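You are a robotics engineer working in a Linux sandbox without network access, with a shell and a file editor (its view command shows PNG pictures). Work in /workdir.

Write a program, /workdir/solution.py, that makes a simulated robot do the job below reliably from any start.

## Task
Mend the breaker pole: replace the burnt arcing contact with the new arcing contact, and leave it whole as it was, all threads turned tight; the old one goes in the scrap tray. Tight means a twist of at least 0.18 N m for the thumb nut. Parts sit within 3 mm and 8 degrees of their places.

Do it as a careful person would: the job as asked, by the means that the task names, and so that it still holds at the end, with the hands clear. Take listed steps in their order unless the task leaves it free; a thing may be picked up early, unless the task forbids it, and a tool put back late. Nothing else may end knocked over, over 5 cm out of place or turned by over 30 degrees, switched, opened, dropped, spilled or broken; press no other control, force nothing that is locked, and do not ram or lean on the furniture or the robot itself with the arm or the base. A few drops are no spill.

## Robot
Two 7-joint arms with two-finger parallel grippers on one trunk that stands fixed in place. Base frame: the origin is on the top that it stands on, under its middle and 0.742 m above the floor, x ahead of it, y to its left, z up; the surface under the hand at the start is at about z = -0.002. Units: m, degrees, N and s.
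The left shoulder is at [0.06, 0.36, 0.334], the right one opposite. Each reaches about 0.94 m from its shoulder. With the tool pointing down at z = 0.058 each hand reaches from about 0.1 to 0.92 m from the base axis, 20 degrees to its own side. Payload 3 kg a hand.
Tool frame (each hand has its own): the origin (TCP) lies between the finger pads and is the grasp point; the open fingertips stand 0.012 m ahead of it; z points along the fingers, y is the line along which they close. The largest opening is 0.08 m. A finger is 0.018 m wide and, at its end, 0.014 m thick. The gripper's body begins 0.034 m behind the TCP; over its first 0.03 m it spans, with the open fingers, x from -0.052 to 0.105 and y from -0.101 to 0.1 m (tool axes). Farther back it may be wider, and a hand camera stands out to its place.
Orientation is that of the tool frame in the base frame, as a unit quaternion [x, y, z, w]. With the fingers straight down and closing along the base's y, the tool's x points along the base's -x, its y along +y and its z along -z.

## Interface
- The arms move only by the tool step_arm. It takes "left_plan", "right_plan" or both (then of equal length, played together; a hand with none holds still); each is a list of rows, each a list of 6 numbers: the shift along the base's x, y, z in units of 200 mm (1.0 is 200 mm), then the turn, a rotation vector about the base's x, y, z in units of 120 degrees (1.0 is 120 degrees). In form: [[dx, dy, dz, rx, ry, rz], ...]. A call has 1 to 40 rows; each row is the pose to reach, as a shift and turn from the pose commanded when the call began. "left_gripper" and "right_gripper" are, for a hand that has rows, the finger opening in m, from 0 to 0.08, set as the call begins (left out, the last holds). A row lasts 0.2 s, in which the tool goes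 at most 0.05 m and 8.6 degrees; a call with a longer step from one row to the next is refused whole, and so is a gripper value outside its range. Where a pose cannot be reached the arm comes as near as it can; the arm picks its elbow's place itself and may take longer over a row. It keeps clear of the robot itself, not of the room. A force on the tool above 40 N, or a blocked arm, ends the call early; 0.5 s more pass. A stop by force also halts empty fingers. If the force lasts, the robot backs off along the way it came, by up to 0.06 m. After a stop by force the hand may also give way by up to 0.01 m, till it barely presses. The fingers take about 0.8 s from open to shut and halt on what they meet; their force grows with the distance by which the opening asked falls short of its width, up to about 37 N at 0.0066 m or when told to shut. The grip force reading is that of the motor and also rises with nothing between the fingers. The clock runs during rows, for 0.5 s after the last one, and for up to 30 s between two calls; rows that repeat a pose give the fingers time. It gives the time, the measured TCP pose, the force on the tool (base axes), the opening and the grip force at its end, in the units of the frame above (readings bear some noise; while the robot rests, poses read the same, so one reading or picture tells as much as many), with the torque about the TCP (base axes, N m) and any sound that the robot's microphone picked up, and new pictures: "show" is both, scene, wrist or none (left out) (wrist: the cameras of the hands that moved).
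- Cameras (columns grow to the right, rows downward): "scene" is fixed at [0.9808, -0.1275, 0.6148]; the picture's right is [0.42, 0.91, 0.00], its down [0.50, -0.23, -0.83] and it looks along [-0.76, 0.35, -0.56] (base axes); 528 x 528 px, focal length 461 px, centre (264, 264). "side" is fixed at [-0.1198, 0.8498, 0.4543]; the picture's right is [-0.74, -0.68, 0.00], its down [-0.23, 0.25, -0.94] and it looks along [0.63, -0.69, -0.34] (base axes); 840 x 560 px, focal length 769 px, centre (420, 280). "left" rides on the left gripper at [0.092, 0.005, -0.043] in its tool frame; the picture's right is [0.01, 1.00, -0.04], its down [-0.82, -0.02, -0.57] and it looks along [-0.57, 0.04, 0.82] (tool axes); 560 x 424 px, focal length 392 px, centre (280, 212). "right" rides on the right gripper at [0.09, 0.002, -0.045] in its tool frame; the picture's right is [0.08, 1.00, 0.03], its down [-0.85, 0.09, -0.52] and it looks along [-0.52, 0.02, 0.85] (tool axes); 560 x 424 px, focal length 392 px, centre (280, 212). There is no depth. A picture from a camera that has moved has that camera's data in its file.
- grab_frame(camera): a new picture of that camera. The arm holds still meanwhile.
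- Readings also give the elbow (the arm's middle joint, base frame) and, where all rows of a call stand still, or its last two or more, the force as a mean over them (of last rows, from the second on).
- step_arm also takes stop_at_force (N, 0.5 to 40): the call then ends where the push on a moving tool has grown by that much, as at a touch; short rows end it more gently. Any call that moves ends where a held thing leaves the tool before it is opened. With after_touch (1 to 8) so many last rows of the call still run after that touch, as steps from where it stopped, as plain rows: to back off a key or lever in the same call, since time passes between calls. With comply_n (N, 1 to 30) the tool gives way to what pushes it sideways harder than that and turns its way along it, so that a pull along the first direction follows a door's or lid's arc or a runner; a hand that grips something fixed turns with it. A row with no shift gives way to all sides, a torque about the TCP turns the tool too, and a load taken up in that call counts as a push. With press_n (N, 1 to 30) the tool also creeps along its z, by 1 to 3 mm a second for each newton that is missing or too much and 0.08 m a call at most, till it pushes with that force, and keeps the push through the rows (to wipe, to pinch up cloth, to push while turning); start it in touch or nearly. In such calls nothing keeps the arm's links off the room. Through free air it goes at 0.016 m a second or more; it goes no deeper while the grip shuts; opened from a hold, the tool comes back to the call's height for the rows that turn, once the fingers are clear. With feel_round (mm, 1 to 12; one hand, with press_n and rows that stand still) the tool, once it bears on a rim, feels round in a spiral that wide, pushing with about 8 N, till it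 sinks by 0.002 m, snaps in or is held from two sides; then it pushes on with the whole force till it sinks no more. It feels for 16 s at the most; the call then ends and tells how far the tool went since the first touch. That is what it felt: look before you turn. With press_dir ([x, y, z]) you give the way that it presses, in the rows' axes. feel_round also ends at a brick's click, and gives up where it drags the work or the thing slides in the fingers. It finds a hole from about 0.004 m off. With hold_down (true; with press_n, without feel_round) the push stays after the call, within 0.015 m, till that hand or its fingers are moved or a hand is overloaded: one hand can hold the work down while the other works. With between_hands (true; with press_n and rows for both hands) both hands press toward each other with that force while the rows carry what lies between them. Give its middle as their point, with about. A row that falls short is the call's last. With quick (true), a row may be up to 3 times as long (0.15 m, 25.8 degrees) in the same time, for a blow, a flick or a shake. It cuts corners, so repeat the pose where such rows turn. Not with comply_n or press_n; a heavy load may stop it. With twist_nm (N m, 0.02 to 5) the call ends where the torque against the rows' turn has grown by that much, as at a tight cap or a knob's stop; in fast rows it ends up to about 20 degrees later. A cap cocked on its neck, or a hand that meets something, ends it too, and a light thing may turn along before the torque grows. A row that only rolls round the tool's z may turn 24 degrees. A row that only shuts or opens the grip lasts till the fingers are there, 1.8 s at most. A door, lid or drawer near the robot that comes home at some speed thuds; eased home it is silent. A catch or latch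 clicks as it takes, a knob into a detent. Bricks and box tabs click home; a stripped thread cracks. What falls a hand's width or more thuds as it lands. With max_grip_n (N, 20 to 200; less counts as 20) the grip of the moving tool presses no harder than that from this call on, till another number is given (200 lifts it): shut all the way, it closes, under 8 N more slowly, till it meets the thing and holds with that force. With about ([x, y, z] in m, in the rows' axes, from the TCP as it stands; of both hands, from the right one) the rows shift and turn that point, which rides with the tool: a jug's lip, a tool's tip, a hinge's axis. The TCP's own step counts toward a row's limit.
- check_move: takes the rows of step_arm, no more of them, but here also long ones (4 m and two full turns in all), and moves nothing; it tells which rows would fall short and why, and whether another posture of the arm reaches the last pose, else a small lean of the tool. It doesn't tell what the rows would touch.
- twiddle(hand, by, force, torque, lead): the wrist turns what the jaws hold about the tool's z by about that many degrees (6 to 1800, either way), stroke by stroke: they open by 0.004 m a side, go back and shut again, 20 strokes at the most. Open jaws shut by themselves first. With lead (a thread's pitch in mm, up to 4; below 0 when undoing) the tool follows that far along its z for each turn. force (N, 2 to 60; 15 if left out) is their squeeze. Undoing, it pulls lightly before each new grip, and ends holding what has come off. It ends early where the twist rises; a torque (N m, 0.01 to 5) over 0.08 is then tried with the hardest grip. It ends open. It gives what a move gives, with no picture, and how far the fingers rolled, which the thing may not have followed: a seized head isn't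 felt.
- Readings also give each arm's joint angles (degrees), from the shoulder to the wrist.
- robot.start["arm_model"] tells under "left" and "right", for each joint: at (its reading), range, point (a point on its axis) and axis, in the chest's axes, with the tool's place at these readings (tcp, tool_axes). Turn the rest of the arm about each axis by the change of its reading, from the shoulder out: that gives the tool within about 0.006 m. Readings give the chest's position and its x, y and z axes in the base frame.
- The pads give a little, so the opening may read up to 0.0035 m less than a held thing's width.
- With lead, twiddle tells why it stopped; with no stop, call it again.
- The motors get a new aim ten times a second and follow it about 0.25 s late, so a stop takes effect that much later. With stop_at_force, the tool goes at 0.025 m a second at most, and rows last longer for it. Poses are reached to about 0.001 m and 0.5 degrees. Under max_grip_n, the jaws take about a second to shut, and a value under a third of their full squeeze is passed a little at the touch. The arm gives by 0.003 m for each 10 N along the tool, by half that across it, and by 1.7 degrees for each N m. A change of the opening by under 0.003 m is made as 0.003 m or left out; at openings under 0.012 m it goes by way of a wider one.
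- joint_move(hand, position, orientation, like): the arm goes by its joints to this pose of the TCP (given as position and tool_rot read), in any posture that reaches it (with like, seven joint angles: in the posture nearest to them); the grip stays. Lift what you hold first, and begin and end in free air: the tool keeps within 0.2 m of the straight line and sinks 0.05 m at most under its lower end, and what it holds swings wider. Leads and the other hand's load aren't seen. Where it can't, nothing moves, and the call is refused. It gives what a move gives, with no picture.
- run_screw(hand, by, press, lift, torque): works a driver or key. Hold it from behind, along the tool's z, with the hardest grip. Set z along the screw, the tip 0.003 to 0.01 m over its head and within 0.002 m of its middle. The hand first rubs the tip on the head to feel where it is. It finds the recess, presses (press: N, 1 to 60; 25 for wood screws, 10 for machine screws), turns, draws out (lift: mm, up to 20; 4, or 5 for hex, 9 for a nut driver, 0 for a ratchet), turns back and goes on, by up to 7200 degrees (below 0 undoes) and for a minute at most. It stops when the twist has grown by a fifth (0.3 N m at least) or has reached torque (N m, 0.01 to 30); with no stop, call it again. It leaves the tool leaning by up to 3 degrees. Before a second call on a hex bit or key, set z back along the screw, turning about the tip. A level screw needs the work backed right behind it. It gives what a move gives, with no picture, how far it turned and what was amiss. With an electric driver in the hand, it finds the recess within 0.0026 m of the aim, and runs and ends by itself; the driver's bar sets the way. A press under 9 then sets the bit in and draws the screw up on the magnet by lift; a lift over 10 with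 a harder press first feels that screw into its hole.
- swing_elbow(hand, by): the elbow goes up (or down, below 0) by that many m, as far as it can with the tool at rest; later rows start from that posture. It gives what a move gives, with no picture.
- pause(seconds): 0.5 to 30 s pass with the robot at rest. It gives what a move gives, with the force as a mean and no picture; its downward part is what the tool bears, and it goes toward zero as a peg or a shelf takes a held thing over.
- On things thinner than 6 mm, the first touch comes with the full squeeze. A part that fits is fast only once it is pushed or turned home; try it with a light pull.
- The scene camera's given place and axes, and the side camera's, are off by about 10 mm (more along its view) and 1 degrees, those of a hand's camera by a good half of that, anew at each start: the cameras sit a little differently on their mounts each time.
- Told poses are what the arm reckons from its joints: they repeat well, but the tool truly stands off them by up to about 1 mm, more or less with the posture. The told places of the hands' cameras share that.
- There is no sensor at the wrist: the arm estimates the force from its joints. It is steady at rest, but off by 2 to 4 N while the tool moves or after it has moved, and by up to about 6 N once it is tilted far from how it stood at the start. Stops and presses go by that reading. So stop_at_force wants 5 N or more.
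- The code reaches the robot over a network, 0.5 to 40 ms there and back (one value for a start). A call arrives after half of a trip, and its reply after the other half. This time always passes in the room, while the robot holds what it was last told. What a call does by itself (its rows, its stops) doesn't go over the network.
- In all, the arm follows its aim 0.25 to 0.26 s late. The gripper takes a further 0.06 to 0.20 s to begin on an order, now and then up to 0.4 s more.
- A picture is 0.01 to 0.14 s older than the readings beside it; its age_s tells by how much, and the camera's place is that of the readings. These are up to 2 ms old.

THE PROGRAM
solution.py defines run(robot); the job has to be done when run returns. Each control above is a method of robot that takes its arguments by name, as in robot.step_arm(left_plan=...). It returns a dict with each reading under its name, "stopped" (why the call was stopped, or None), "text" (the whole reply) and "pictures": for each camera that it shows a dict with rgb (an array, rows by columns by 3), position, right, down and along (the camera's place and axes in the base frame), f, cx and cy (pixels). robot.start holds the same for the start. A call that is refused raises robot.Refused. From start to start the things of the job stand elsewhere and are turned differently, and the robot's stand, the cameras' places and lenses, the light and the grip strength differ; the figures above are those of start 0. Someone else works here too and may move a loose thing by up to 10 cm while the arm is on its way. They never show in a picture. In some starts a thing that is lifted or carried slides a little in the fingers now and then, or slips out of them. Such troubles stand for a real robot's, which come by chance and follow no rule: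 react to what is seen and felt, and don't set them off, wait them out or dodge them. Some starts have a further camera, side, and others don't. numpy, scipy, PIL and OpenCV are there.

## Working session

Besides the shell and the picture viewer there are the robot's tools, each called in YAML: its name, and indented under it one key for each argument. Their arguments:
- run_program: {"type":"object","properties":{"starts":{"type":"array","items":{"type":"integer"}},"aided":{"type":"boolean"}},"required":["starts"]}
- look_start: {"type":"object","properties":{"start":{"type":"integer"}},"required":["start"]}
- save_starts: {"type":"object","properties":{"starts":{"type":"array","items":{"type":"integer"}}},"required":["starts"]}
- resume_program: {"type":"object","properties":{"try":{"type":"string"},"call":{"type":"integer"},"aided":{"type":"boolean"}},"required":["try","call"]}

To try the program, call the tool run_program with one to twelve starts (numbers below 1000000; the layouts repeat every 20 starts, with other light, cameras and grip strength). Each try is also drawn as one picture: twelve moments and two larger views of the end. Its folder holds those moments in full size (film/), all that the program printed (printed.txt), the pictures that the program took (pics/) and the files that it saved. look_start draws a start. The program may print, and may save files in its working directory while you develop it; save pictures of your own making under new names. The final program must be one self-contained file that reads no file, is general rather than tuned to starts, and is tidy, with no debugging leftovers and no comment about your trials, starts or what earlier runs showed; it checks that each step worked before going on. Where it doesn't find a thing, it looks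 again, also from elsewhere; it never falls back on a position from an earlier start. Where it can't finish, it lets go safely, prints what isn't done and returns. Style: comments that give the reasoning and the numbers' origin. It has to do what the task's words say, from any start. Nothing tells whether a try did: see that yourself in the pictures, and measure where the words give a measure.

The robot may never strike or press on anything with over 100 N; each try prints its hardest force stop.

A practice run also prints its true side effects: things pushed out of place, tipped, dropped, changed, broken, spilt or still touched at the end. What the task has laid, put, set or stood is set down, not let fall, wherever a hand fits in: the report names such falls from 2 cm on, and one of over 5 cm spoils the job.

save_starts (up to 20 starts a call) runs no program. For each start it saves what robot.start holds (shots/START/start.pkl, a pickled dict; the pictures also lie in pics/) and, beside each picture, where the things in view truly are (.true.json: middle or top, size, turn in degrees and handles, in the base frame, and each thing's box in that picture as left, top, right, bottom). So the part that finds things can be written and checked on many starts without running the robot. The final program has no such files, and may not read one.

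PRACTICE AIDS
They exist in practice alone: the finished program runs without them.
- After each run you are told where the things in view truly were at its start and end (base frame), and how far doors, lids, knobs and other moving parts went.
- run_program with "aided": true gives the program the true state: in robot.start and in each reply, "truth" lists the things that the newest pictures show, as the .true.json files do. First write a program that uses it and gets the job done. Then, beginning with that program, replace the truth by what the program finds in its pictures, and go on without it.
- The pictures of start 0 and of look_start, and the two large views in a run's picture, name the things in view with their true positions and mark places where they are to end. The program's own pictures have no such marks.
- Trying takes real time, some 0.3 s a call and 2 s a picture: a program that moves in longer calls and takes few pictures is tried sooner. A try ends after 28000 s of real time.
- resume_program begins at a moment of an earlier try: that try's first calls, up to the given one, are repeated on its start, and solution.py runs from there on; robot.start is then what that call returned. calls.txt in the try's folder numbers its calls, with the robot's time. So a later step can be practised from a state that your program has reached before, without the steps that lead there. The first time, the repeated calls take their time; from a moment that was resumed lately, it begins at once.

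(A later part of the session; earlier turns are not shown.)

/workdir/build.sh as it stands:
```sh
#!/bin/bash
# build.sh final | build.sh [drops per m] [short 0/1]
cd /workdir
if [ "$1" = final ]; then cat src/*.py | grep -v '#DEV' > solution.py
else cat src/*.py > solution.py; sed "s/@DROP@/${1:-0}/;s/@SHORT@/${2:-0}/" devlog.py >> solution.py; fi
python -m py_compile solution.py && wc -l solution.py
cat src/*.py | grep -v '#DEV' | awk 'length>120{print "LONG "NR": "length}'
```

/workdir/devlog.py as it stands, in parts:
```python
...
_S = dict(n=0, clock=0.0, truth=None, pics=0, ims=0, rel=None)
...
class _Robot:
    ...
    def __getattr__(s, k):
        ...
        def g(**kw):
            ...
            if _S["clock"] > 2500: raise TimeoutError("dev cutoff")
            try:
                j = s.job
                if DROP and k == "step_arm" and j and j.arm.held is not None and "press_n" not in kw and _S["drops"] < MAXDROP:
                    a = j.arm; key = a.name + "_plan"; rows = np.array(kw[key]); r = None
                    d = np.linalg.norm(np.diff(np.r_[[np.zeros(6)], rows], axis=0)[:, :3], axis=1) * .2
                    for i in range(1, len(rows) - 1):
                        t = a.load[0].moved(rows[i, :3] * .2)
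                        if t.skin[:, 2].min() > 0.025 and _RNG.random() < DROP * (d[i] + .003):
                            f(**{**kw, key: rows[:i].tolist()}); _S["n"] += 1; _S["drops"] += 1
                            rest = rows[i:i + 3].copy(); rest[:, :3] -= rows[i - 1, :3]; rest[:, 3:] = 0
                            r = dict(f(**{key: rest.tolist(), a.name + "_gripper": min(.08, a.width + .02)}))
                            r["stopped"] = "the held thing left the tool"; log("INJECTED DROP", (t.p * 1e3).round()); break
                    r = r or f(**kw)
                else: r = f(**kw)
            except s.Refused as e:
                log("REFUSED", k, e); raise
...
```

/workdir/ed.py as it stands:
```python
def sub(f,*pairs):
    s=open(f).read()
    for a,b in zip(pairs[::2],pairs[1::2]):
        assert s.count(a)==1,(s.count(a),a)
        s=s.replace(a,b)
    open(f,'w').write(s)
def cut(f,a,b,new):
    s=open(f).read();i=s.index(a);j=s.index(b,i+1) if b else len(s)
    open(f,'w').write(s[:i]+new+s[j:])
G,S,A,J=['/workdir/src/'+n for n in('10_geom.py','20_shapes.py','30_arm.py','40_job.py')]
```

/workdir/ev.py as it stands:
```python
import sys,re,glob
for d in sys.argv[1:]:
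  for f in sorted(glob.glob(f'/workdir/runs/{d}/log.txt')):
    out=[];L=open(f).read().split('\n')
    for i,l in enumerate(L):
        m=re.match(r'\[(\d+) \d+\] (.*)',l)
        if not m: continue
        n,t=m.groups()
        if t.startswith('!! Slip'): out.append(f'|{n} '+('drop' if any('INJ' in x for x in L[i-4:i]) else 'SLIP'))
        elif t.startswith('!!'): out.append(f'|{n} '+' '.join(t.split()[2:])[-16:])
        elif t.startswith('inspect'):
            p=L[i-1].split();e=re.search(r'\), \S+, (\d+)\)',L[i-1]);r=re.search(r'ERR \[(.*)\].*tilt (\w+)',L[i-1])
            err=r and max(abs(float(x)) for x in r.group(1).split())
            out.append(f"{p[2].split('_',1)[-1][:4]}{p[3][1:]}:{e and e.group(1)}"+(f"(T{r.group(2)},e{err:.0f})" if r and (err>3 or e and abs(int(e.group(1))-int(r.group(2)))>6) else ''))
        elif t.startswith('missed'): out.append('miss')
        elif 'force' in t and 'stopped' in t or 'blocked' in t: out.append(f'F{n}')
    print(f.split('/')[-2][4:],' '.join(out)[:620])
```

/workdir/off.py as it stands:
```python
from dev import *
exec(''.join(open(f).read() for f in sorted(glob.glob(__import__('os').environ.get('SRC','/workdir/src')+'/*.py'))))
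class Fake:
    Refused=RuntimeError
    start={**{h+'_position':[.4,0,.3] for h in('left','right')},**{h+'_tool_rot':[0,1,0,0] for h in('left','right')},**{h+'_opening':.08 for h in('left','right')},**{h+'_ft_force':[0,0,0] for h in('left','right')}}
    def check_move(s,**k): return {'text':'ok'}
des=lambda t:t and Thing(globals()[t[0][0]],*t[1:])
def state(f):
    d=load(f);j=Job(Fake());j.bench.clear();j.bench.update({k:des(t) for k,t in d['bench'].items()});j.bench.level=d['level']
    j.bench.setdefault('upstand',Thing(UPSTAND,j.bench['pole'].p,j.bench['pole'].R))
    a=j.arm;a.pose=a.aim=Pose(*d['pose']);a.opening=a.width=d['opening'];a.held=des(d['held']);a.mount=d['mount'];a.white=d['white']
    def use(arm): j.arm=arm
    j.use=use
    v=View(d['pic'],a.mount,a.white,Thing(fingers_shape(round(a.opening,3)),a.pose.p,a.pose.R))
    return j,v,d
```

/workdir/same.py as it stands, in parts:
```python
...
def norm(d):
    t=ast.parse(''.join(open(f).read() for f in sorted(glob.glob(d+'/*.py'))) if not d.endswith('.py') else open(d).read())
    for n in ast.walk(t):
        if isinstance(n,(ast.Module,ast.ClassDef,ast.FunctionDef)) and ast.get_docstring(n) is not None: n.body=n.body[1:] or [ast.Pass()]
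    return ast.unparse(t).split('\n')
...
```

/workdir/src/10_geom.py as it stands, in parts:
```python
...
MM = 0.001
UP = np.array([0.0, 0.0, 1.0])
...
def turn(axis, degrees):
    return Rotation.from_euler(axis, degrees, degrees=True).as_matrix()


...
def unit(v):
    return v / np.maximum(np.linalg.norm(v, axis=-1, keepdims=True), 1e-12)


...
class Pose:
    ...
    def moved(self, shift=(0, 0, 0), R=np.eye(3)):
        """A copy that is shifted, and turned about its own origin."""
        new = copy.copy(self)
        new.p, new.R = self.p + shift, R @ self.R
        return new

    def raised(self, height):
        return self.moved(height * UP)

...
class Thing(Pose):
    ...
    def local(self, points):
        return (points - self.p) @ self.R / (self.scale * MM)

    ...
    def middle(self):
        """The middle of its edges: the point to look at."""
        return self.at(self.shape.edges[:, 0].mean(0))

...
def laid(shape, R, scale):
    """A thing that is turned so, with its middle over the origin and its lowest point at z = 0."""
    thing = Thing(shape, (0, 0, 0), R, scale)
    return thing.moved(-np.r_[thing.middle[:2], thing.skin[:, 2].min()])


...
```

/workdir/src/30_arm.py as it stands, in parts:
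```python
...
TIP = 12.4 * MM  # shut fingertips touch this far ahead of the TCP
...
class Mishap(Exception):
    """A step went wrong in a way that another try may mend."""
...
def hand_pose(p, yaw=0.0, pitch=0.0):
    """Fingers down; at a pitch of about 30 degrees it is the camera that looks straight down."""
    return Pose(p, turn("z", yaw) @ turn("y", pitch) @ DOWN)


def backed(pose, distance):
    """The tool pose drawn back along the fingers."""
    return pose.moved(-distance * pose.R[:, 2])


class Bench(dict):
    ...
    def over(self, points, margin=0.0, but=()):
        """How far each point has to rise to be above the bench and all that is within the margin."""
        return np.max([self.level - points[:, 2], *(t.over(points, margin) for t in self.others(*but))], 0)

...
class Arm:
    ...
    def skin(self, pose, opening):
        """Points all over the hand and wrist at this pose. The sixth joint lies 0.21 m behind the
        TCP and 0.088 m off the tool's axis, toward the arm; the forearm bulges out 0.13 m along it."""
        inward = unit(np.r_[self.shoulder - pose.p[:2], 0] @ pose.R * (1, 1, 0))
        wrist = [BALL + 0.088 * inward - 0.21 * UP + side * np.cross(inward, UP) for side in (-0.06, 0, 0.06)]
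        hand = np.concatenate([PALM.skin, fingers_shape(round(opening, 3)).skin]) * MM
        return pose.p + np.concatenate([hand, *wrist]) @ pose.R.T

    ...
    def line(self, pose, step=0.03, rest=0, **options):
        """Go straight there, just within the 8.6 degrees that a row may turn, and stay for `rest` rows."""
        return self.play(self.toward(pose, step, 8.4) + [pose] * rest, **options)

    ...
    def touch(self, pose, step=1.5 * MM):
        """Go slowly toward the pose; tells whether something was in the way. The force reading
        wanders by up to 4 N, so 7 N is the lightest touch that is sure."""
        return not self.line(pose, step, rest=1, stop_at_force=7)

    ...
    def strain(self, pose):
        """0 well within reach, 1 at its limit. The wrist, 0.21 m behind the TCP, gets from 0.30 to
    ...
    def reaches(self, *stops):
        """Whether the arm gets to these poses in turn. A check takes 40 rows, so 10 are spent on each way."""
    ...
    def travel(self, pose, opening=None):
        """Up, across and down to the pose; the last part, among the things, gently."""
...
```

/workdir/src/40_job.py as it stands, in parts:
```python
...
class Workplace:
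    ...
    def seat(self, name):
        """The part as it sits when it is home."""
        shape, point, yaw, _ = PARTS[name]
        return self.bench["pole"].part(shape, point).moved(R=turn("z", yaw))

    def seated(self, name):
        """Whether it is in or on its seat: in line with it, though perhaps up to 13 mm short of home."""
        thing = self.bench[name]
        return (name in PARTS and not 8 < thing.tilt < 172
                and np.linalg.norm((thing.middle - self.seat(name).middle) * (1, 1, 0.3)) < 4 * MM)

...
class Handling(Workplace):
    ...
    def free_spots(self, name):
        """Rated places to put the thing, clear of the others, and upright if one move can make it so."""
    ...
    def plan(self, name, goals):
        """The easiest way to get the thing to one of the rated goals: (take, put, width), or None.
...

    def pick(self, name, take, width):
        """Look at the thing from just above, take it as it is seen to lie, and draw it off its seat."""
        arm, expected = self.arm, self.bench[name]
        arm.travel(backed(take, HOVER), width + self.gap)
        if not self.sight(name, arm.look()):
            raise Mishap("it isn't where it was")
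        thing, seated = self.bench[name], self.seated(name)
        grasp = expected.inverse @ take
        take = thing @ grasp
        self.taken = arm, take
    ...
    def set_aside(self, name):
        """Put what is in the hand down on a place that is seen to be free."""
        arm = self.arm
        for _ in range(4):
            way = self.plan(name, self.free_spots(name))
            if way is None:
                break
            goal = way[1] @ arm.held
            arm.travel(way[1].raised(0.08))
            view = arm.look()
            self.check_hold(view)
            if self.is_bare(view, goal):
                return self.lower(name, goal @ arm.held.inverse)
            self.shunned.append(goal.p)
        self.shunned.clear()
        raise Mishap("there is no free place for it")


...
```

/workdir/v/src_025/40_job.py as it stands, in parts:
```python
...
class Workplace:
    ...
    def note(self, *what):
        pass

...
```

```bash
cd /workdir && cp -r src v/src_032 && python - <<'E'
from ed import *
sub(J,'''    def pick(self, name, take, width):
''','''    def drag(self, name):
        """Where the fingers have no room round a thing, their shut tips press on it and draw it 3 cm into the open."""
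        thing = self.bench[name]

        def crowding(shift):
            """Running into something on the way counts far more than coming near it."""
            points = np.concatenate([thing.skin + share * shift for share in (0.3, 0.6, 1)]) + 2 * MM * UP
            return np.dot((20, 1, 1), [(self.bench.over(points, margin, [name]) > 0).sum() for margin in (0, 0.015, 0.03)])

        shift = min((turn("z", way) @ (0.03, 0, 0) for way in range(0, 360, 15)), key=crowding)
        top = thing.middle + thing.over(thing.middle[None]) * UP
        for pitch, arm, yaw in itertools.product((0, 20, -20, 35), self.arms, range(0, 360, 15)):
            pose = backed(hand_pose(top, yaw, pitch), TIP)
            hand = np.concatenate([arm.skin(pose.moved(share * shift), 0) for share in (0, 1)])
            if arm.strain(pose) < 0.8 and self.bench.over(hand, 2 * MM, [name]).max() < 0:
                self.use(arm)
                if arm.reaches(pose):
                    self.note("drag", shift, arm.name, yaw, pitch)  #DEV
                    arm.travel(pose.raised(0.012), 0)
                    if arm.touch(pose.raised(-8 * MM)):  # 8 N is twice the error of the force reading
                        arm.line(arm.aim.moved(shift), 2 * MM, press_n=8, press_dir=[0, 0, -1])
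                    return

    def pick(self, name, take, width):
''','''        if way is None:
            raise Mishap("the hands can't get at it")
''','''        if way is None or len(self.failed) >= 4:
            self.failed.clear()
            if not self.seated(name):
                self.drag(name)
            raise Mishap("the hands can't get at it")
''')
sub('/workdir/devlog.py','''_RNG.random() < DROP * (d[i] + .003):''','''_RNG.random() < DROP * (d[i] + .003) * (DROP < 2 or max(j.bench[q].over(t.middle[None] * (1, 1, 0), .015)[0] for q in ("pole", "tray")) > 0 and np.linalg.norm((t.p - j.seat(j.carried).p)[:2]) > .02 and _S["drops"] < 4):''')
E
cat > t18.py <<'E'
from off import *
rng=np.random.default_rng(5)
j,v,d=state('runs/018_start17/30_new_contact.pkl');P=j.bench['pole']
for a in j.arms: a.travel=a.line=lambda *a,**k:True; a.touch=lambda *a,**k:True
rec=[];j.note=lambda *a:rec.append(a)
for name in ('new contact','right nut','keeper','hood'):
  t=j.bench[name];n=0
  while n<4:
    x=laid(t.shape,turn('z',rng.uniform(0,360))@t.shape.rests[rng.integers(len(t.shape.rests))],t.scale).moved(P.p+np.r_[rng.uniform(-.13,.13,2),0])
    if j.bench.over(x.skin+1e-4*UP,0.001,[name]).max()>0 or P.over(x.skin,.008).max()<0: continue
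    n+=1;j.bench[name]=x;print(name[:5],P.local(x.middle)[:2].round(),round(x.tilt),end=': ')
    for k in range(4):
        if j.plan(name,j.free_spots(name)): print('OK',end='');break
        rec.clear();t0=time.time();j.drag(name)
        if not rec: print('NODRAG',end='');break
        print((rec[0][1]@P.R*1e3)[:2].round(),*rec[0][2:],'%.1fs'%(time.time()-t0),end='; ');j.bench[name]=j.bench[name].moved(rec[0][1])
    print(flush=True)
  j.bench[name]=t
E
timeout 550 python t18.py; ./build.sh 6 1
```

```text
new c [ 41. 127.] 0: OK
new c [-49.  22.] 98: NODRAG
new c [  36. -134.] 96: OK
new c [96. 45.] 96: NODRAG
right [-56.  80.] 90: OK
right [ -19. -123.] 40: OK
right [-55.  26.] 0: OK
right [93. 23.] 0: [11. 28.] right 0 0 0.2s; OK
keepe [93. 24.] 0: [11. 28.] right 0 0 0.2s; [-5. 30.] right 345 0 0.4s; [-12.  27.] right 330 0 0.3s; OK
keepe [91. 67.] 0: OK
keepe [ -22. -131.] 90: OK
keepe [73. 90.] 0: [18. 24.] right 0 0 0.2s; OK
hood [-105.   -1.] 90: OK
hood [-85.  79.] 90: [-28.  11.] right 0 0 0.3s; OK
hood [-88. -70.] 180: OK
hood [-107.   31.] 0: OK
1783 solution.py
LONG 1322: 123
```

```bash
cd /workdir && python - <<'E'
from ed import *
cut(J,'    def drag(','    def pick(','''    def drag(self, name):
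        """Where the fingers have no room round a thing, their shut tips press on it and draw it 3 cm into the open."""
        thing = self.bench[name]

        def crowding(shift):
            """Running into something on the way counts far more than coming near it."""
            points = np.concatenate([thing.skin + share * shift for share in (0.3, 0.6, 1)]) + 2 * MM * UP
            return sum(weight * (self.bench.over(points, margin, [name]) > 0).sum()
                       for margin, weight in ((0, 20), (0.015, 1), (0.03, 1)))

        shifts = sorted((turn("z", way) @ (0.03, 0, 0) for way in range(0, 360, 15)), key=crowding)
        top = thing.middle + thing.over(thing.middle[None]) * UP
        for shift, pitch, arm, yaw in itertools.product(shifts[:6], (0, 20, -20, 35), self.arms, range(0, 360, 15)):
            # The tips are 18 mm wide, so they can stand 5 mm toward the open side.
            pose = backed(hand_pose(top + 5 * MM * unit(shift), self.bench["pole"].yaw + yaw, pitch), TIP)
            hand = np.concatenate([arm.skin(pose.moved(share * shift), 0) for share in (0, 1)])
            if arm.strain(pose) < 0.8 and self.bench.over(hand, 2 * MM, [name]).max() < 0:
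                self.use(arm)
                if arm.reaches(pose):
                    self.note("drag", shift, arm.name, yaw, pitch)  #DEV
                    arm.travel(pose.raised(0.012), 0)
                    if arm.touch(pose.raised(-8 * MM)):  # 8 N is twice the error of the force reading
                        arm.line(arm.aim.moved(shift), 2 * MM, press_n=8, press_dir=[0, 0, -1])
                    return

''')
E
timeout 550 python t18.py | grep -v ": OK"; ./build.sh 6 1
```

```text
new c [-49.  22.] 98: [-23. -19.] right 0 0 0.2s; [ -3. -30.] right 0 0 0.2s; OK
new c [96. 45.] 96: [11. 28.] right 345 0 1.7s; OK
right [93. 23.] 0: [11. 28.] right 330 0 0.4s; OK
keepe [93. 24.] 0: [11. 28.] right 330 0 0.4s; [-5. 30.] right 330 0 0.4s; [-12.  27.] right 0 0 0.2s; OK
keepe [73. 90.] 0: [18. 24.] right 15 0 0.2s; OK
hood [-85.  79.] 90: [-28.  11.] right 0 0 0.3s; OK
1785 solution.py
```

run_program:
  starts: [0,1,2,3,4,6,9,10,13,15,16,17]
  aided: true

```text
start 0: the program ran to its end; ended at 1313 s after 844 calls; force stops 0; side effects: none; picture: runs/033_start0/film.png
truly, at the start (base frame, m): arcing contact middle [0.266, 0.347, 0.022], turned 10.0 degrees; arc hood middle [0.341, 0.145, 0.079], turned -88.0 degrees; thumb nut middle [0.339, 0.212, 0.062], turned -88.0 degrees; thumb nut middle [0.344, 0.077, 0.062], turned -88.0 degrees; pole scrap top [0.372, -0.115, 0.002], turned -105.0 degrees; leaflet middle [0.625, 0.045, 0.124], turned -80.0 degrees; scrap tray middle [0.372, -0.115, 0.013], turned -105.0 degrees
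truly, at the end (base frame, m): arcing contact middle [0.341, 0.145, 0.057], turned 92.0 degrees; arc hood middle [0.34, 0.146, 0.079], turned -88.0 degrees; thumb nut middle [0.339, 0.212, 0.068], turned -26.0 degrees; thumb nut middle [0.344, 0.077, 0.068], turned -30.0 degrees; burnt arcing contact middle [0.348, -0.092, 0.023], turned -136.0 degrees; pole scrap top [0.372, -0.115, 0.002], turned -105.0 degrees
calls 844 clock 1313 pics 88 real 1385 cpu 156

start 1: the program ran to its end; ended at 1359 s after 858 calls; force stops 1, the hardest at 40 N; side effects: none; picture: runs/033_start1/film.png
truly, at the start (base frame, m): arcing contact middle [0.267, 0.182, 0.023], turned -28.0 degrees; arc hood middle [0.27, -0.001, 0.086], turned -83.0 degrees; thumb nut middle [0.261, 0.072, 0.069], turned 65.0 degrees; thumb nut middle [0.278, -0.074, 0.067], turned -83.0 degrees; pole scrap top [0.335, -0.281, 0.001], turned -87.0 degrees; leaflet middle [0.537, -0.021, 0.123], turned -67.0 degrees
truly, at the end (base frame, m): arcing contact middle [0.27, -0.001, 0.062], turned -83.0 degrees; arc hood middle [0.27, -0.001, 0.086], turned -83.0 degrees; thumb nut middle [0.261, 0.072, 0.073], turned -39.0 degrees; thumb nut middle [0.278, -0.074, 0.073], turned -12.0 degrees; burnt arcing contact middle [0.336, -0.281, 0.009], turned 92.0 degrees; pole scrap top [0.335, -0.281, 0.001], turned -87.0 degrees
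calls 858 clock 1358 pics 94 real 1332 cpu 113

start 2: the program ran to its end; ended at 2237 s after 1346 calls; force stops 0; side effects: pressed on the robot itself with the arm or base; picture: runs/033_start2/film.png
truly, at the start (base frame, m): arcing contact middle [0.327, 0.151, 0.013], turned 95.0 degrees; arc hood middle [0.269, -0.043, 0.069], turned -96.0 degrees; thumb nut middle [0.276, 0.023, 0.053], turned -5.0 degrees; thumb nut middle [0.263, -0.108, 0.054], turned -124.0 degrees; pole scrap top [0.275, -0.296, -0.006], turned -92.0 degrees; leaflet middle [0.537, -0.103, 0.13], turned -102.0 degrees
truly, at the end (base frame, m): arcing contact middle [0.269, -0.042, 0.048], turned 84.0 degrees; arc hood middle [0.27, -0.042, 0.069], turned -96.0 degrees; thumb nut middle [0.141, 0.363, 0.003], turned -64.0 degrees; thumb nut middle [0.263, -0.108, 0.058], turned -158.0 degrees; burnt arcing contact middle [0.279, -0.298, 0.004], turned 174.0 degrees; pole scrap top [0.275, -0.298, -0.006], turned -92.0 degrees
Stopped: the hands can't get at it. Not done: put on the left nut; check on the burnt contact
calls 1346 clock 2237 pics 149 real 2215 cpu 466

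start 3: the program ran to its end; ended at 1176 s after 759 calls; force stops 0; side effects: none; picture: runs/033_start3/film.png
truly, at the start (base frame, m): arcing contact middle [0.334, 0.329, 0.016], turned -150.0 degrees; arc hood middle [0.358, 0.011, 0.073], turned -94.0 degrees; thumb nut middle [0.362, 0.078, 0.057], turned -94.0 degrees; thumb nut middle [0.354, -0.056, 0.057], turned -94.0 degrees; pole scrap top [0.348, -0.266, -0.004], turned -83.0 degrees; leaflet middle [0.626, -0.086, 0.122], turned -88.0 degrees; scrap tray middle [0.348, -0.266, 0.008], turned -83.0 degrees
truly, at the end (base frame, m): arcing contact middle [0.358, 0.012, 0.052], turned 86.0 degrees; arc hood middle [0.357, 0.011, 0.073], turned -93.0 degrees; thumb nut middle [0.362, 0.078, 0.062], turned -86.0 degrees; thumb nut middle [0.354, -0.056, 0.062], turned -34.0 degrees; burnt arcing contact middle [0.344, -0.266, 0.003], turned -83.0 degrees; pole scrap top [0.348, -0.266, -0.004], turned -83.0 degrees
calls 759 clock 1176 pics 77 real 1167 cpu 109

start 4: the program ran to its end; ended at 1234 s after 861 calls; force stops 1, the hardest at 40 N; side effects: pole scrap was pushed out of place; picture: runs/033_start4/film.png
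truly, at the start (base frame, m): arcing contact middle [0.209, 0.163, 0.015], turned -78.0 degrees; arc hood middle [0.37, 0.065, 0.074], turned -85.0 degrees; thumb nut middle [0.364, 0.133, 0.059], turned -176.0 degrees; thumb nut middle [0.376, -0.004, 0.057], turned -85.0 degrees; pole scrap top [0.442, -0.185, -0.005], turned -98.0 degrees; leaflet middle [0.569, 0.179, 0.118], turned -66.0 degrees; scrap tray middle [0.442, -0.185, 0.007], turned -98.0 degrees
truly, at the end (base frame, m): arcing contact middle [0.209, 0.163, 0.015], turned -78.0 degrees; arc hood middle [0.37, 0.065, 0.074], turned -85.0 degrees; thumb nut middle [0.194, 0.078, 0.002], turned 5.0 degrees; thumb nut middle [0.412, -0.329, 0.003], turned -17.0 degrees; pole scrap top [0.392, -0.281, -0.005], turned -92.0 degrees
Stopped: there is no free place for it. Not done: take off the right nut; take off the hood; take off the keeper; scrap the burnt contact; put on the new contact; put on the keeper; put on the hood; put on the right nut; put on the left nut; check on the burnt contact
calls 861 clock 1234 pics 102 real 1316 cpu 168

start 6: the program ran to its end; ended at 1859 s after 1068 calls; force stops 0; side effects: none; picture: runs/033_start6/film.png
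truly, at the start (base frame, m): arcing contact middle [0.359, 0.158, 0.016], turned -137.0 degrees; arc hood middle [0.261, 0.009, 0.076], turned -94.0 degrees; thumb nut middle [0.265, 0.079, 0.059], turned 45.0 degrees; thumb nut middle [0.256, -0.062, 0.059], turned 104.0 degrees; pole scrap top [0.293, -0.25, -0.005], turned -105.0 degrees; leaflet middle [0.493, 0.076, 0.124], turned -93.0 degrees; scrap tray middle [0.293, -0.25, 0.007], turned -105.0 degrees
truly, at the end (base frame, m): 
Stopped: the hood can't be found. Not done: put on the hood; put on the right nut; put on the left nut; check on the burnt contact
calls 1068 clock 1859 pics 128 real 1937 cpu 378

start 9: the program ran to its end; ended at 1311 s after 833 calls; force stops 7, the hardest at 51 N; side effects: none; picture: runs/033_start9/film.png
truly, at the start (base frame, m): arcing contact middle [0.273, 0.198, 0.024], turned 60.0 degrees; arc hood middle [0.311, 0.066, 0.085], turned -84.0 degrees; thumb nut middle [0.303, 0.138, 0.067], turned -84.0 degrees; thumb nut middle [0.319, -0.005, 0.067], turned -84.0 degrees; pole scrap top [0.364, -0.225, 0.002], turned -74.0 degrees; leaflet middle [0.568, 0.024, 0.136], turned -88.0 degrees
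truly, at the end (base frame, m): arcing contact middle [0.273, 0.198, 0.024], turned 60.0 degrees; arc hood middle [0.311, 0.066, 0.085], turned -84.0 degrees; thumb nut middle [0.41, 0.39, 0.007], turned 70.0 degrees; thumb nut middle [0.354, -0.255, 0.011], turned 110.0 degrees; pole scrap top [0.364, -0.223, 0.002], turned -74.0 degrees
Stopped: the hands can't get at it. Not done: take off the right nut; take off the hood; take off the keeper; scrap the burnt contact; put on the new contact; put on the keeper; put on the hood; put on the right nut; put on the left nut; check on the burnt contact
calls 833 clock 1311 pics 90 real 1348 cpu 186

start 10: the program ran to its end; ended at 1572 s after 912 calls; force stops 2, the hardest at 47 N; side effects: none; picture: runs/033_start10/film.png
truly, at the start (base frame, m): arcing contact middle [0.133, 0.054, 0.021], turned 46.0 degrees; arc hood middle [0.285, 0.085, 0.075], turned -87.0 degrees; thumb nut middle [0.282, 0.149, 0.061], turned 9.0 degrees; thumb nut middle [0.288, 0.021, 0.06], turned -32.0 degrees; pole scrap top [0.333, -0.171, 0.002], turned -89.0 degrees; leaflet middle [0.517, 0.11, 0.122], turned -85.0 degrees; scrap tray middle [0.333, -0.171, 0.013], turned -89.0 degrees
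truly, at the end (base frame, m): arcing contact middle [0.285, 0.085, 0.055], turned -87.0 degrees; arc hood middle [0.285, 0.086, 0.075], turned -87.0 degrees; thumb nut middle [0.282, 0.149, 0.066], turned -14.0 degrees; thumb nut middle [0.288, 0.021, 0.066], turned -40.0 degrees; burnt arcing contact middle [0.343, -0.172, 0.024], turned -89.0 degrees; pole scrap top [0.332, -0.17, 0.002], turned -89.0 degrees
calls 912 clock 1572 pics 102 real 1748 cpu 288

start 13: the program ran to its end; ended at 2209 s after 1290 calls; force stops 1, the hardest at 48 N; side effects: none; picture: runs/033_start13/film.png
truly, at the start (base frame, m): arcing contact middle [0.279, 0.113, 0.021], turned 60.0 degrees; arc hood middle [0.353, 0.013, 0.076], turned -94.0 degrees; thumb nut middle [0.358, 0.076, 0.061], turned -13.0 degrees; thumb nut middle [0.348, -0.051, 0.061], turned 98.0 degrees; pole scrap top [0.345, -0.242, 0.002], turned -90.0 degrees; leaflet middle [0.537, 0.074, 0.139], turned -97.0 degrees; scrap tray middle [0.345, -0.242, 0.014], turned -90.0 degrees
truly, at the end (base frame, m): arcing contact middle [0.353, 0.013, 0.055], turned 86.0 degrees; arc hood middle [0.353, 0.012, 0.076], turned -94.0 degrees; thumb nut middle [0.358, 0.076, 0.065], turned -50.0 degrees; thumb nut middle [0.348, -0.051, 0.065], turned 9.0 degrees; burnt arcing contact middle [0.347, -0.243, 0.009], turned -90.0 degrees; pole scrap top [0.345, -0.242, 0.002], turned -90.0 degrees
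calls 1290 clock 2209 pics 149 real 2398 cpu 524

start 15: the program ran to its end; ended at 826 s after 513 calls; force stops 0; side effects: none; picture: runs/033_start15/film.png
truly, at the start (base frame, m): arcing contact middle [0.243, 0.155, 0.014], turned -62.0 degrees; arc hood middle [0.383, -0.013, 0.07], turned -89.0 degrees; thumb nut middle [0.382, 0.053, 0.053], turned -89.0 degrees; thumb nut middle [0.384, -0.079, 0.055], turned 89.0 degrees; pole scrap top [0.389, -0.28, -0.006], turned -90.0 degrees; leaflet middle [0.608, 0.067, 0.124], turned -81.0 degrees; scrap tray middle [0.389, -0.28, 0.006], turned -90.0 degrees
truly, at the end (base frame, m): arcing contact middle [0.383, -0.013, 0.048], turned -89.0 degrees; arc hood middle [0.383, -0.013, 0.07], turned -89.0 degrees; thumb nut middle [0.382, 0.053, 0.058], turned 16.0 degrees; thumb nut middle [0.384, -0.079, 0.058], turned 56.0 degrees; burnt arcing contact middle [0.396, -0.276, 0.018], turned -82.0 degrees; pole scrap top [0.389, -0.28, -0.006], turned -90.0 degrees
calls 513 clock 826 pics 51 real 818 cpu 54

start 16: the program ran to its end; ended at 1558 s after 900 calls; force stops 0; side effects: none; picture: runs/033_start16/film.png
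truly, at the start (base frame, m): arcing contact middle [0.467, 0.236, 0.015], turned 161.0 degrees; arc hood middle [0.37, 0.181, 0.074], turned -85.0 degrees; thumb nut middle [0.364, 0.249, 0.058], turned -53.0 degrees; thumb nut middle [0.376, 0.113, 0.057], turned 157.0 degrees; pole scrap top [0.33, 0.016, -0.005], turned -35.0 degrees; leaflet middle [0.64, 0.146, 0.13], turned -91.0 degrees; scrap tray middle [0.33, 0.016, 0.006], turned -35.0 degrees
truly, at the end (base frame, m): arcing contact middle [0.37, 0.182, 0.052], turned 95.0 degrees; arc hood middle [0.499, 0.045, 0.023], turned -100.0 degrees; contact keeper middle [0.37, 0.181, 0.049], turned -85.0 degrees; thumb nut middle [0.409, 0.391, -0.001], turned -43.0 degrees; thumb nut middle [0.41, -0.209, -0.001], turned -42.0 degrees; burnt arcing contact middle [0.333, 0.015, 0.019], turned -80.0 degrees; pole scrap top [0.33, 0.016, -0.005], turned -35.0 degrees
Stopped: it isn't where it was. Not done: put on the hood; put on the right nut; put on the left nut; check on the burnt contact
calls 900 clock 1558 pics 116 real 1813 cpu 428

start 17: the program ran to its end; ended at 1139 s after 728 calls; force stops 0; side effects: none; picture: runs/033_start17/film.png
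truly, at the start (base frame, m): arcing contact middle [0.238, 0.348, 0.013], turned -102.0 degrees; arc hood middle [0.37, 0.1, 0.069], turned -84.0 degrees; thumb nut middle [0.363, 0.165, 0.053], turned 157.0 degrees; thumb nut middle [0.376, 0.035, 0.054], turned 38.0 degrees; pole scrap top [0.432, -0.154, -0.006], turned -93.0 degrees; leaflet middle [0.594, 0.21, 0.13], turned -103.0 degrees; scrap tray middle [0.432, -0.154, 0.005], turned -93.0 degrees
truly, at the end (base frame, m): arcing contact middle [0.37, 0.099, 0.048], turned 96.0 degrees; arc hood middle [0.37, 0.1, 0.069], turned -84.0 degrees; thumb nut middle [0.363, 0.165, 0.059], turned -68.0 degrees; thumb nut middle [0.376, 0.035, 0.059], turned -55.0 degrees; burnt arcing contact middle [0.432, -0.156, 0.001], turned 86.0 degrees; pole scrap top [0.432, -0.154, -0.006], turned -93.0 degrees
calls 728 clock 1139 pics 73 real 1113 cpu 89
```

```bash
cd /workdir && ls && python ev.py '033_*' 2>&1 | head -60; grep -n "drag" src/*.py
```

```text
__pycache__
base.py
build.sh
cal.pkl
collect.py
dev.py
devlog.py
dims.py
dims2.py
dims3.py
ed.py
ev.py
exp1.py
leaf.py
leaf2.py
leaf3.py
lg.sh
mont.py
off.py
pics
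probe.py
runs
same.py
shots
slips.py
solution.py
src
start0
t.py
t10.py
t11.py
t12.py
t13.py
t14.py
t15.py
t16.py
t17.py
t18.py
t2.py
t3.py
t4.py
t5.py
t6.py
t7.py
t8.py
t9.py
tidy1.py
tidy2.py
u.py
v
start0 |370 drop burn.91:47 |406 drop new_.93:96 |442 drop new_.57:96(T95,e182) new_.92:96 |493 drop new_.95:96 new_.95:96 F555 |555 idn't get across new_.96:96 F578 |578 idn't get across new_.96:96 F601 |601 idn't get across new_.96:96 F624 |624 idn't get across new_.95:96 F647 |647 idn't get across new_.95:96 new_.96:0
start1 |321 drop burn.00:96 burn.99:96 |403 drop new_.92:96 new_.90:96 new_.97:0 |519 drop new_.87:96 new_.88:96 new_.93:96 new_.94:0 |673 drop new_.96:0 F717 |807 dn't close on it left.92:0
start10 new_.58:82(T0,e218) new_.99:0 |357 drop hood.48:126(T12,e23) hood.47:0(T12,e36) hood.62:13(T12,e5) hood.36:72(T12,e383) hood.62:12(T12,e5) hood.97:13 |483 drop hood.97:12 |542 drop keep.99:0 |577 drop keep.99:0 keep.99:90 keep.99:0 miss F866 |867 go into its seat miss F898
start13 |167 drop left.95:180 |297 drop hood.56:180 hood.69:165 hood.65:180 hood.65:180 hood.74:174 |395 n't where it was hood.81:180 hood.85:90 |499 drop burn.95:96 burn.97:96 hood.85:0 |675 drop hood.40:120 hood.97:131 hood.98:131 hood.92:131 hood.65:131 hood.46:80 hood.77:131 hood.00:131 hood.81:131 |984  can't get at it hood.99:180 |1015 n't where it was hood.91:180 hood.92:90 F1095 hood.00:0 left.87:90 |1231 SLIP left.93:0
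start15 |307 drop keep.00:0
start16 |265 drop hood.86:180 miss |402 n't where it was hood.83:180 |428 n't where it was hood.83:180 |454 n't where it was hood.83:180 |480 n't where it was hood.83:180 |506 n't where it was hood.83:180 |532 n't where it was hood.83:180 |558 n't where it was hood.83:180 |584 n't where it was hood.83:180 |610 n't where it was hood.83:180 |636 n't where it was hood.83:180 |662 n't where it was hood.83:180 |688 n't where it was hood.83:180 |714 n't where it was hood.76:180 |740 n't where it was hood.83:180 |766 n't where it was hood.83:180 |792 n't where it was hood.83:180 |818 n't where it was hood.83:180 |844 n't where 
start17 |302 drop righ.93:0 |403 drop burn.93:96(T105,e1) burn.97:96 |482 drop new_.97:0 |537 drop keep.99:0 |591 n't where it was hood.89:0 |672 SLIP left.93:0
start2 |264 drop righ.98:180 |350 drop burn.92:98 burn.97:98 miss |487 drop hood.94:90 hood.94:90 hood.92:0 |600 n't where it was hood.97:0 |670 SLIP righ.99:180 righ.79:90 righ.00:0 |818 drop left.69:48(T0,e59) left.64:90(T0,e74) left.78:109(T0,e190) |886  can't get at it left.82:90(T0,e191) |915  can't get at it left.83:90(T0,e194) F949 F951 |953 dn't close on it left.85:40(T0,e207) |978  can't get at it left.91:40(T0,e209) |995  can't get at it left.88:46(T0,e206) |1013  can't get at it left.86:40(T0,e213) |1031  can't get at it left.81:90(T0,e206) |1058  can't get at it left.86:90(T0,e209) |1087  can't get at it lef
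start3 |320 drop keep.00:0(T180,e0) |361 drop burn.97:96 burn.98:96 |464 drop keep.98:0 |497 drop keep.89:38 |535 dn't close on it keep.95:38 |566 dn't close on it keep.93:30 |600 dn't close on it keep.91:26
start4 F77 |160 drop left.98:40 |285 drop righ.98:0 |317 drop righ.99:0 |347 the fingers' way righ.98:0 |375 the fingers' way righ.98:0 |400 n't where it was righ.98:0 |426 n't where it was righ.99:0 |452 n't where it was righ.97:0 |478 n't where it was righ.99:0 |507 the fingers' way righ.99:0 |540 the fingers' way righ.97:0 |558  can't get at it righ.98:0 |590 the fingers' way righ.99:0 |618 the fingers' way righ.99:0 |647 the fingers' way righ.99:0 |679 the fingers' way righ.99:0 |712  can't get at it righ.99:0 |766 ree place for it
start6 |295 drop hood.93:180 |383 drop new_.97:96 |410  can't get at it new_.89:96 new_.95:96 new_.98:96 new_.00:0 |569 drop new_.98:0 |630 drop keep.00:0(T180,e2) keep.98:90 keep.00:0 hood.84:180 hood.83:180 hood.64:180 hood.65:180 hood.65:180 hood.65:180 hood.64:180 hood.65:180 hood.42:81 hood.42:59 hood.57:90 |1064 d can't be found
start9 |273 drop righ.96:0 |303 the fingers' way righ.97:0 |332 the fingers' way righ.97:0 |360 the fingers' way righ.98:0 |389 the fingers' way righ.97:0 F416 F417 |417  can't get at it righ.97:0 F444 |444  can't get at it righ.99:0 |472 the fingers' way righ.97:0 |505 the fingers' way righ.91:0 F535 |535  can't get at it righ.98:0 |563 the fingers' way righ.97:0 |592 the fingers' way righ.97:0 F619 |621 the fingers' way righ.97:0 |650 the fingers' way righ.98:0 F683 |683  can't get at it righ.99:0 |711 the fingers' way righ.99:0 |740 the fingers' way righ.99:0 |768 the fingers' way righ.98:0 |797 the fingers' way righ
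src/40_job.py:399:    def drag(self, name):
src/40_job.py:418:                    self.note("drag", shift, arm.name, yaw, pitch)  #DEV
src/40_job.py:563:                self.drag(name)
```

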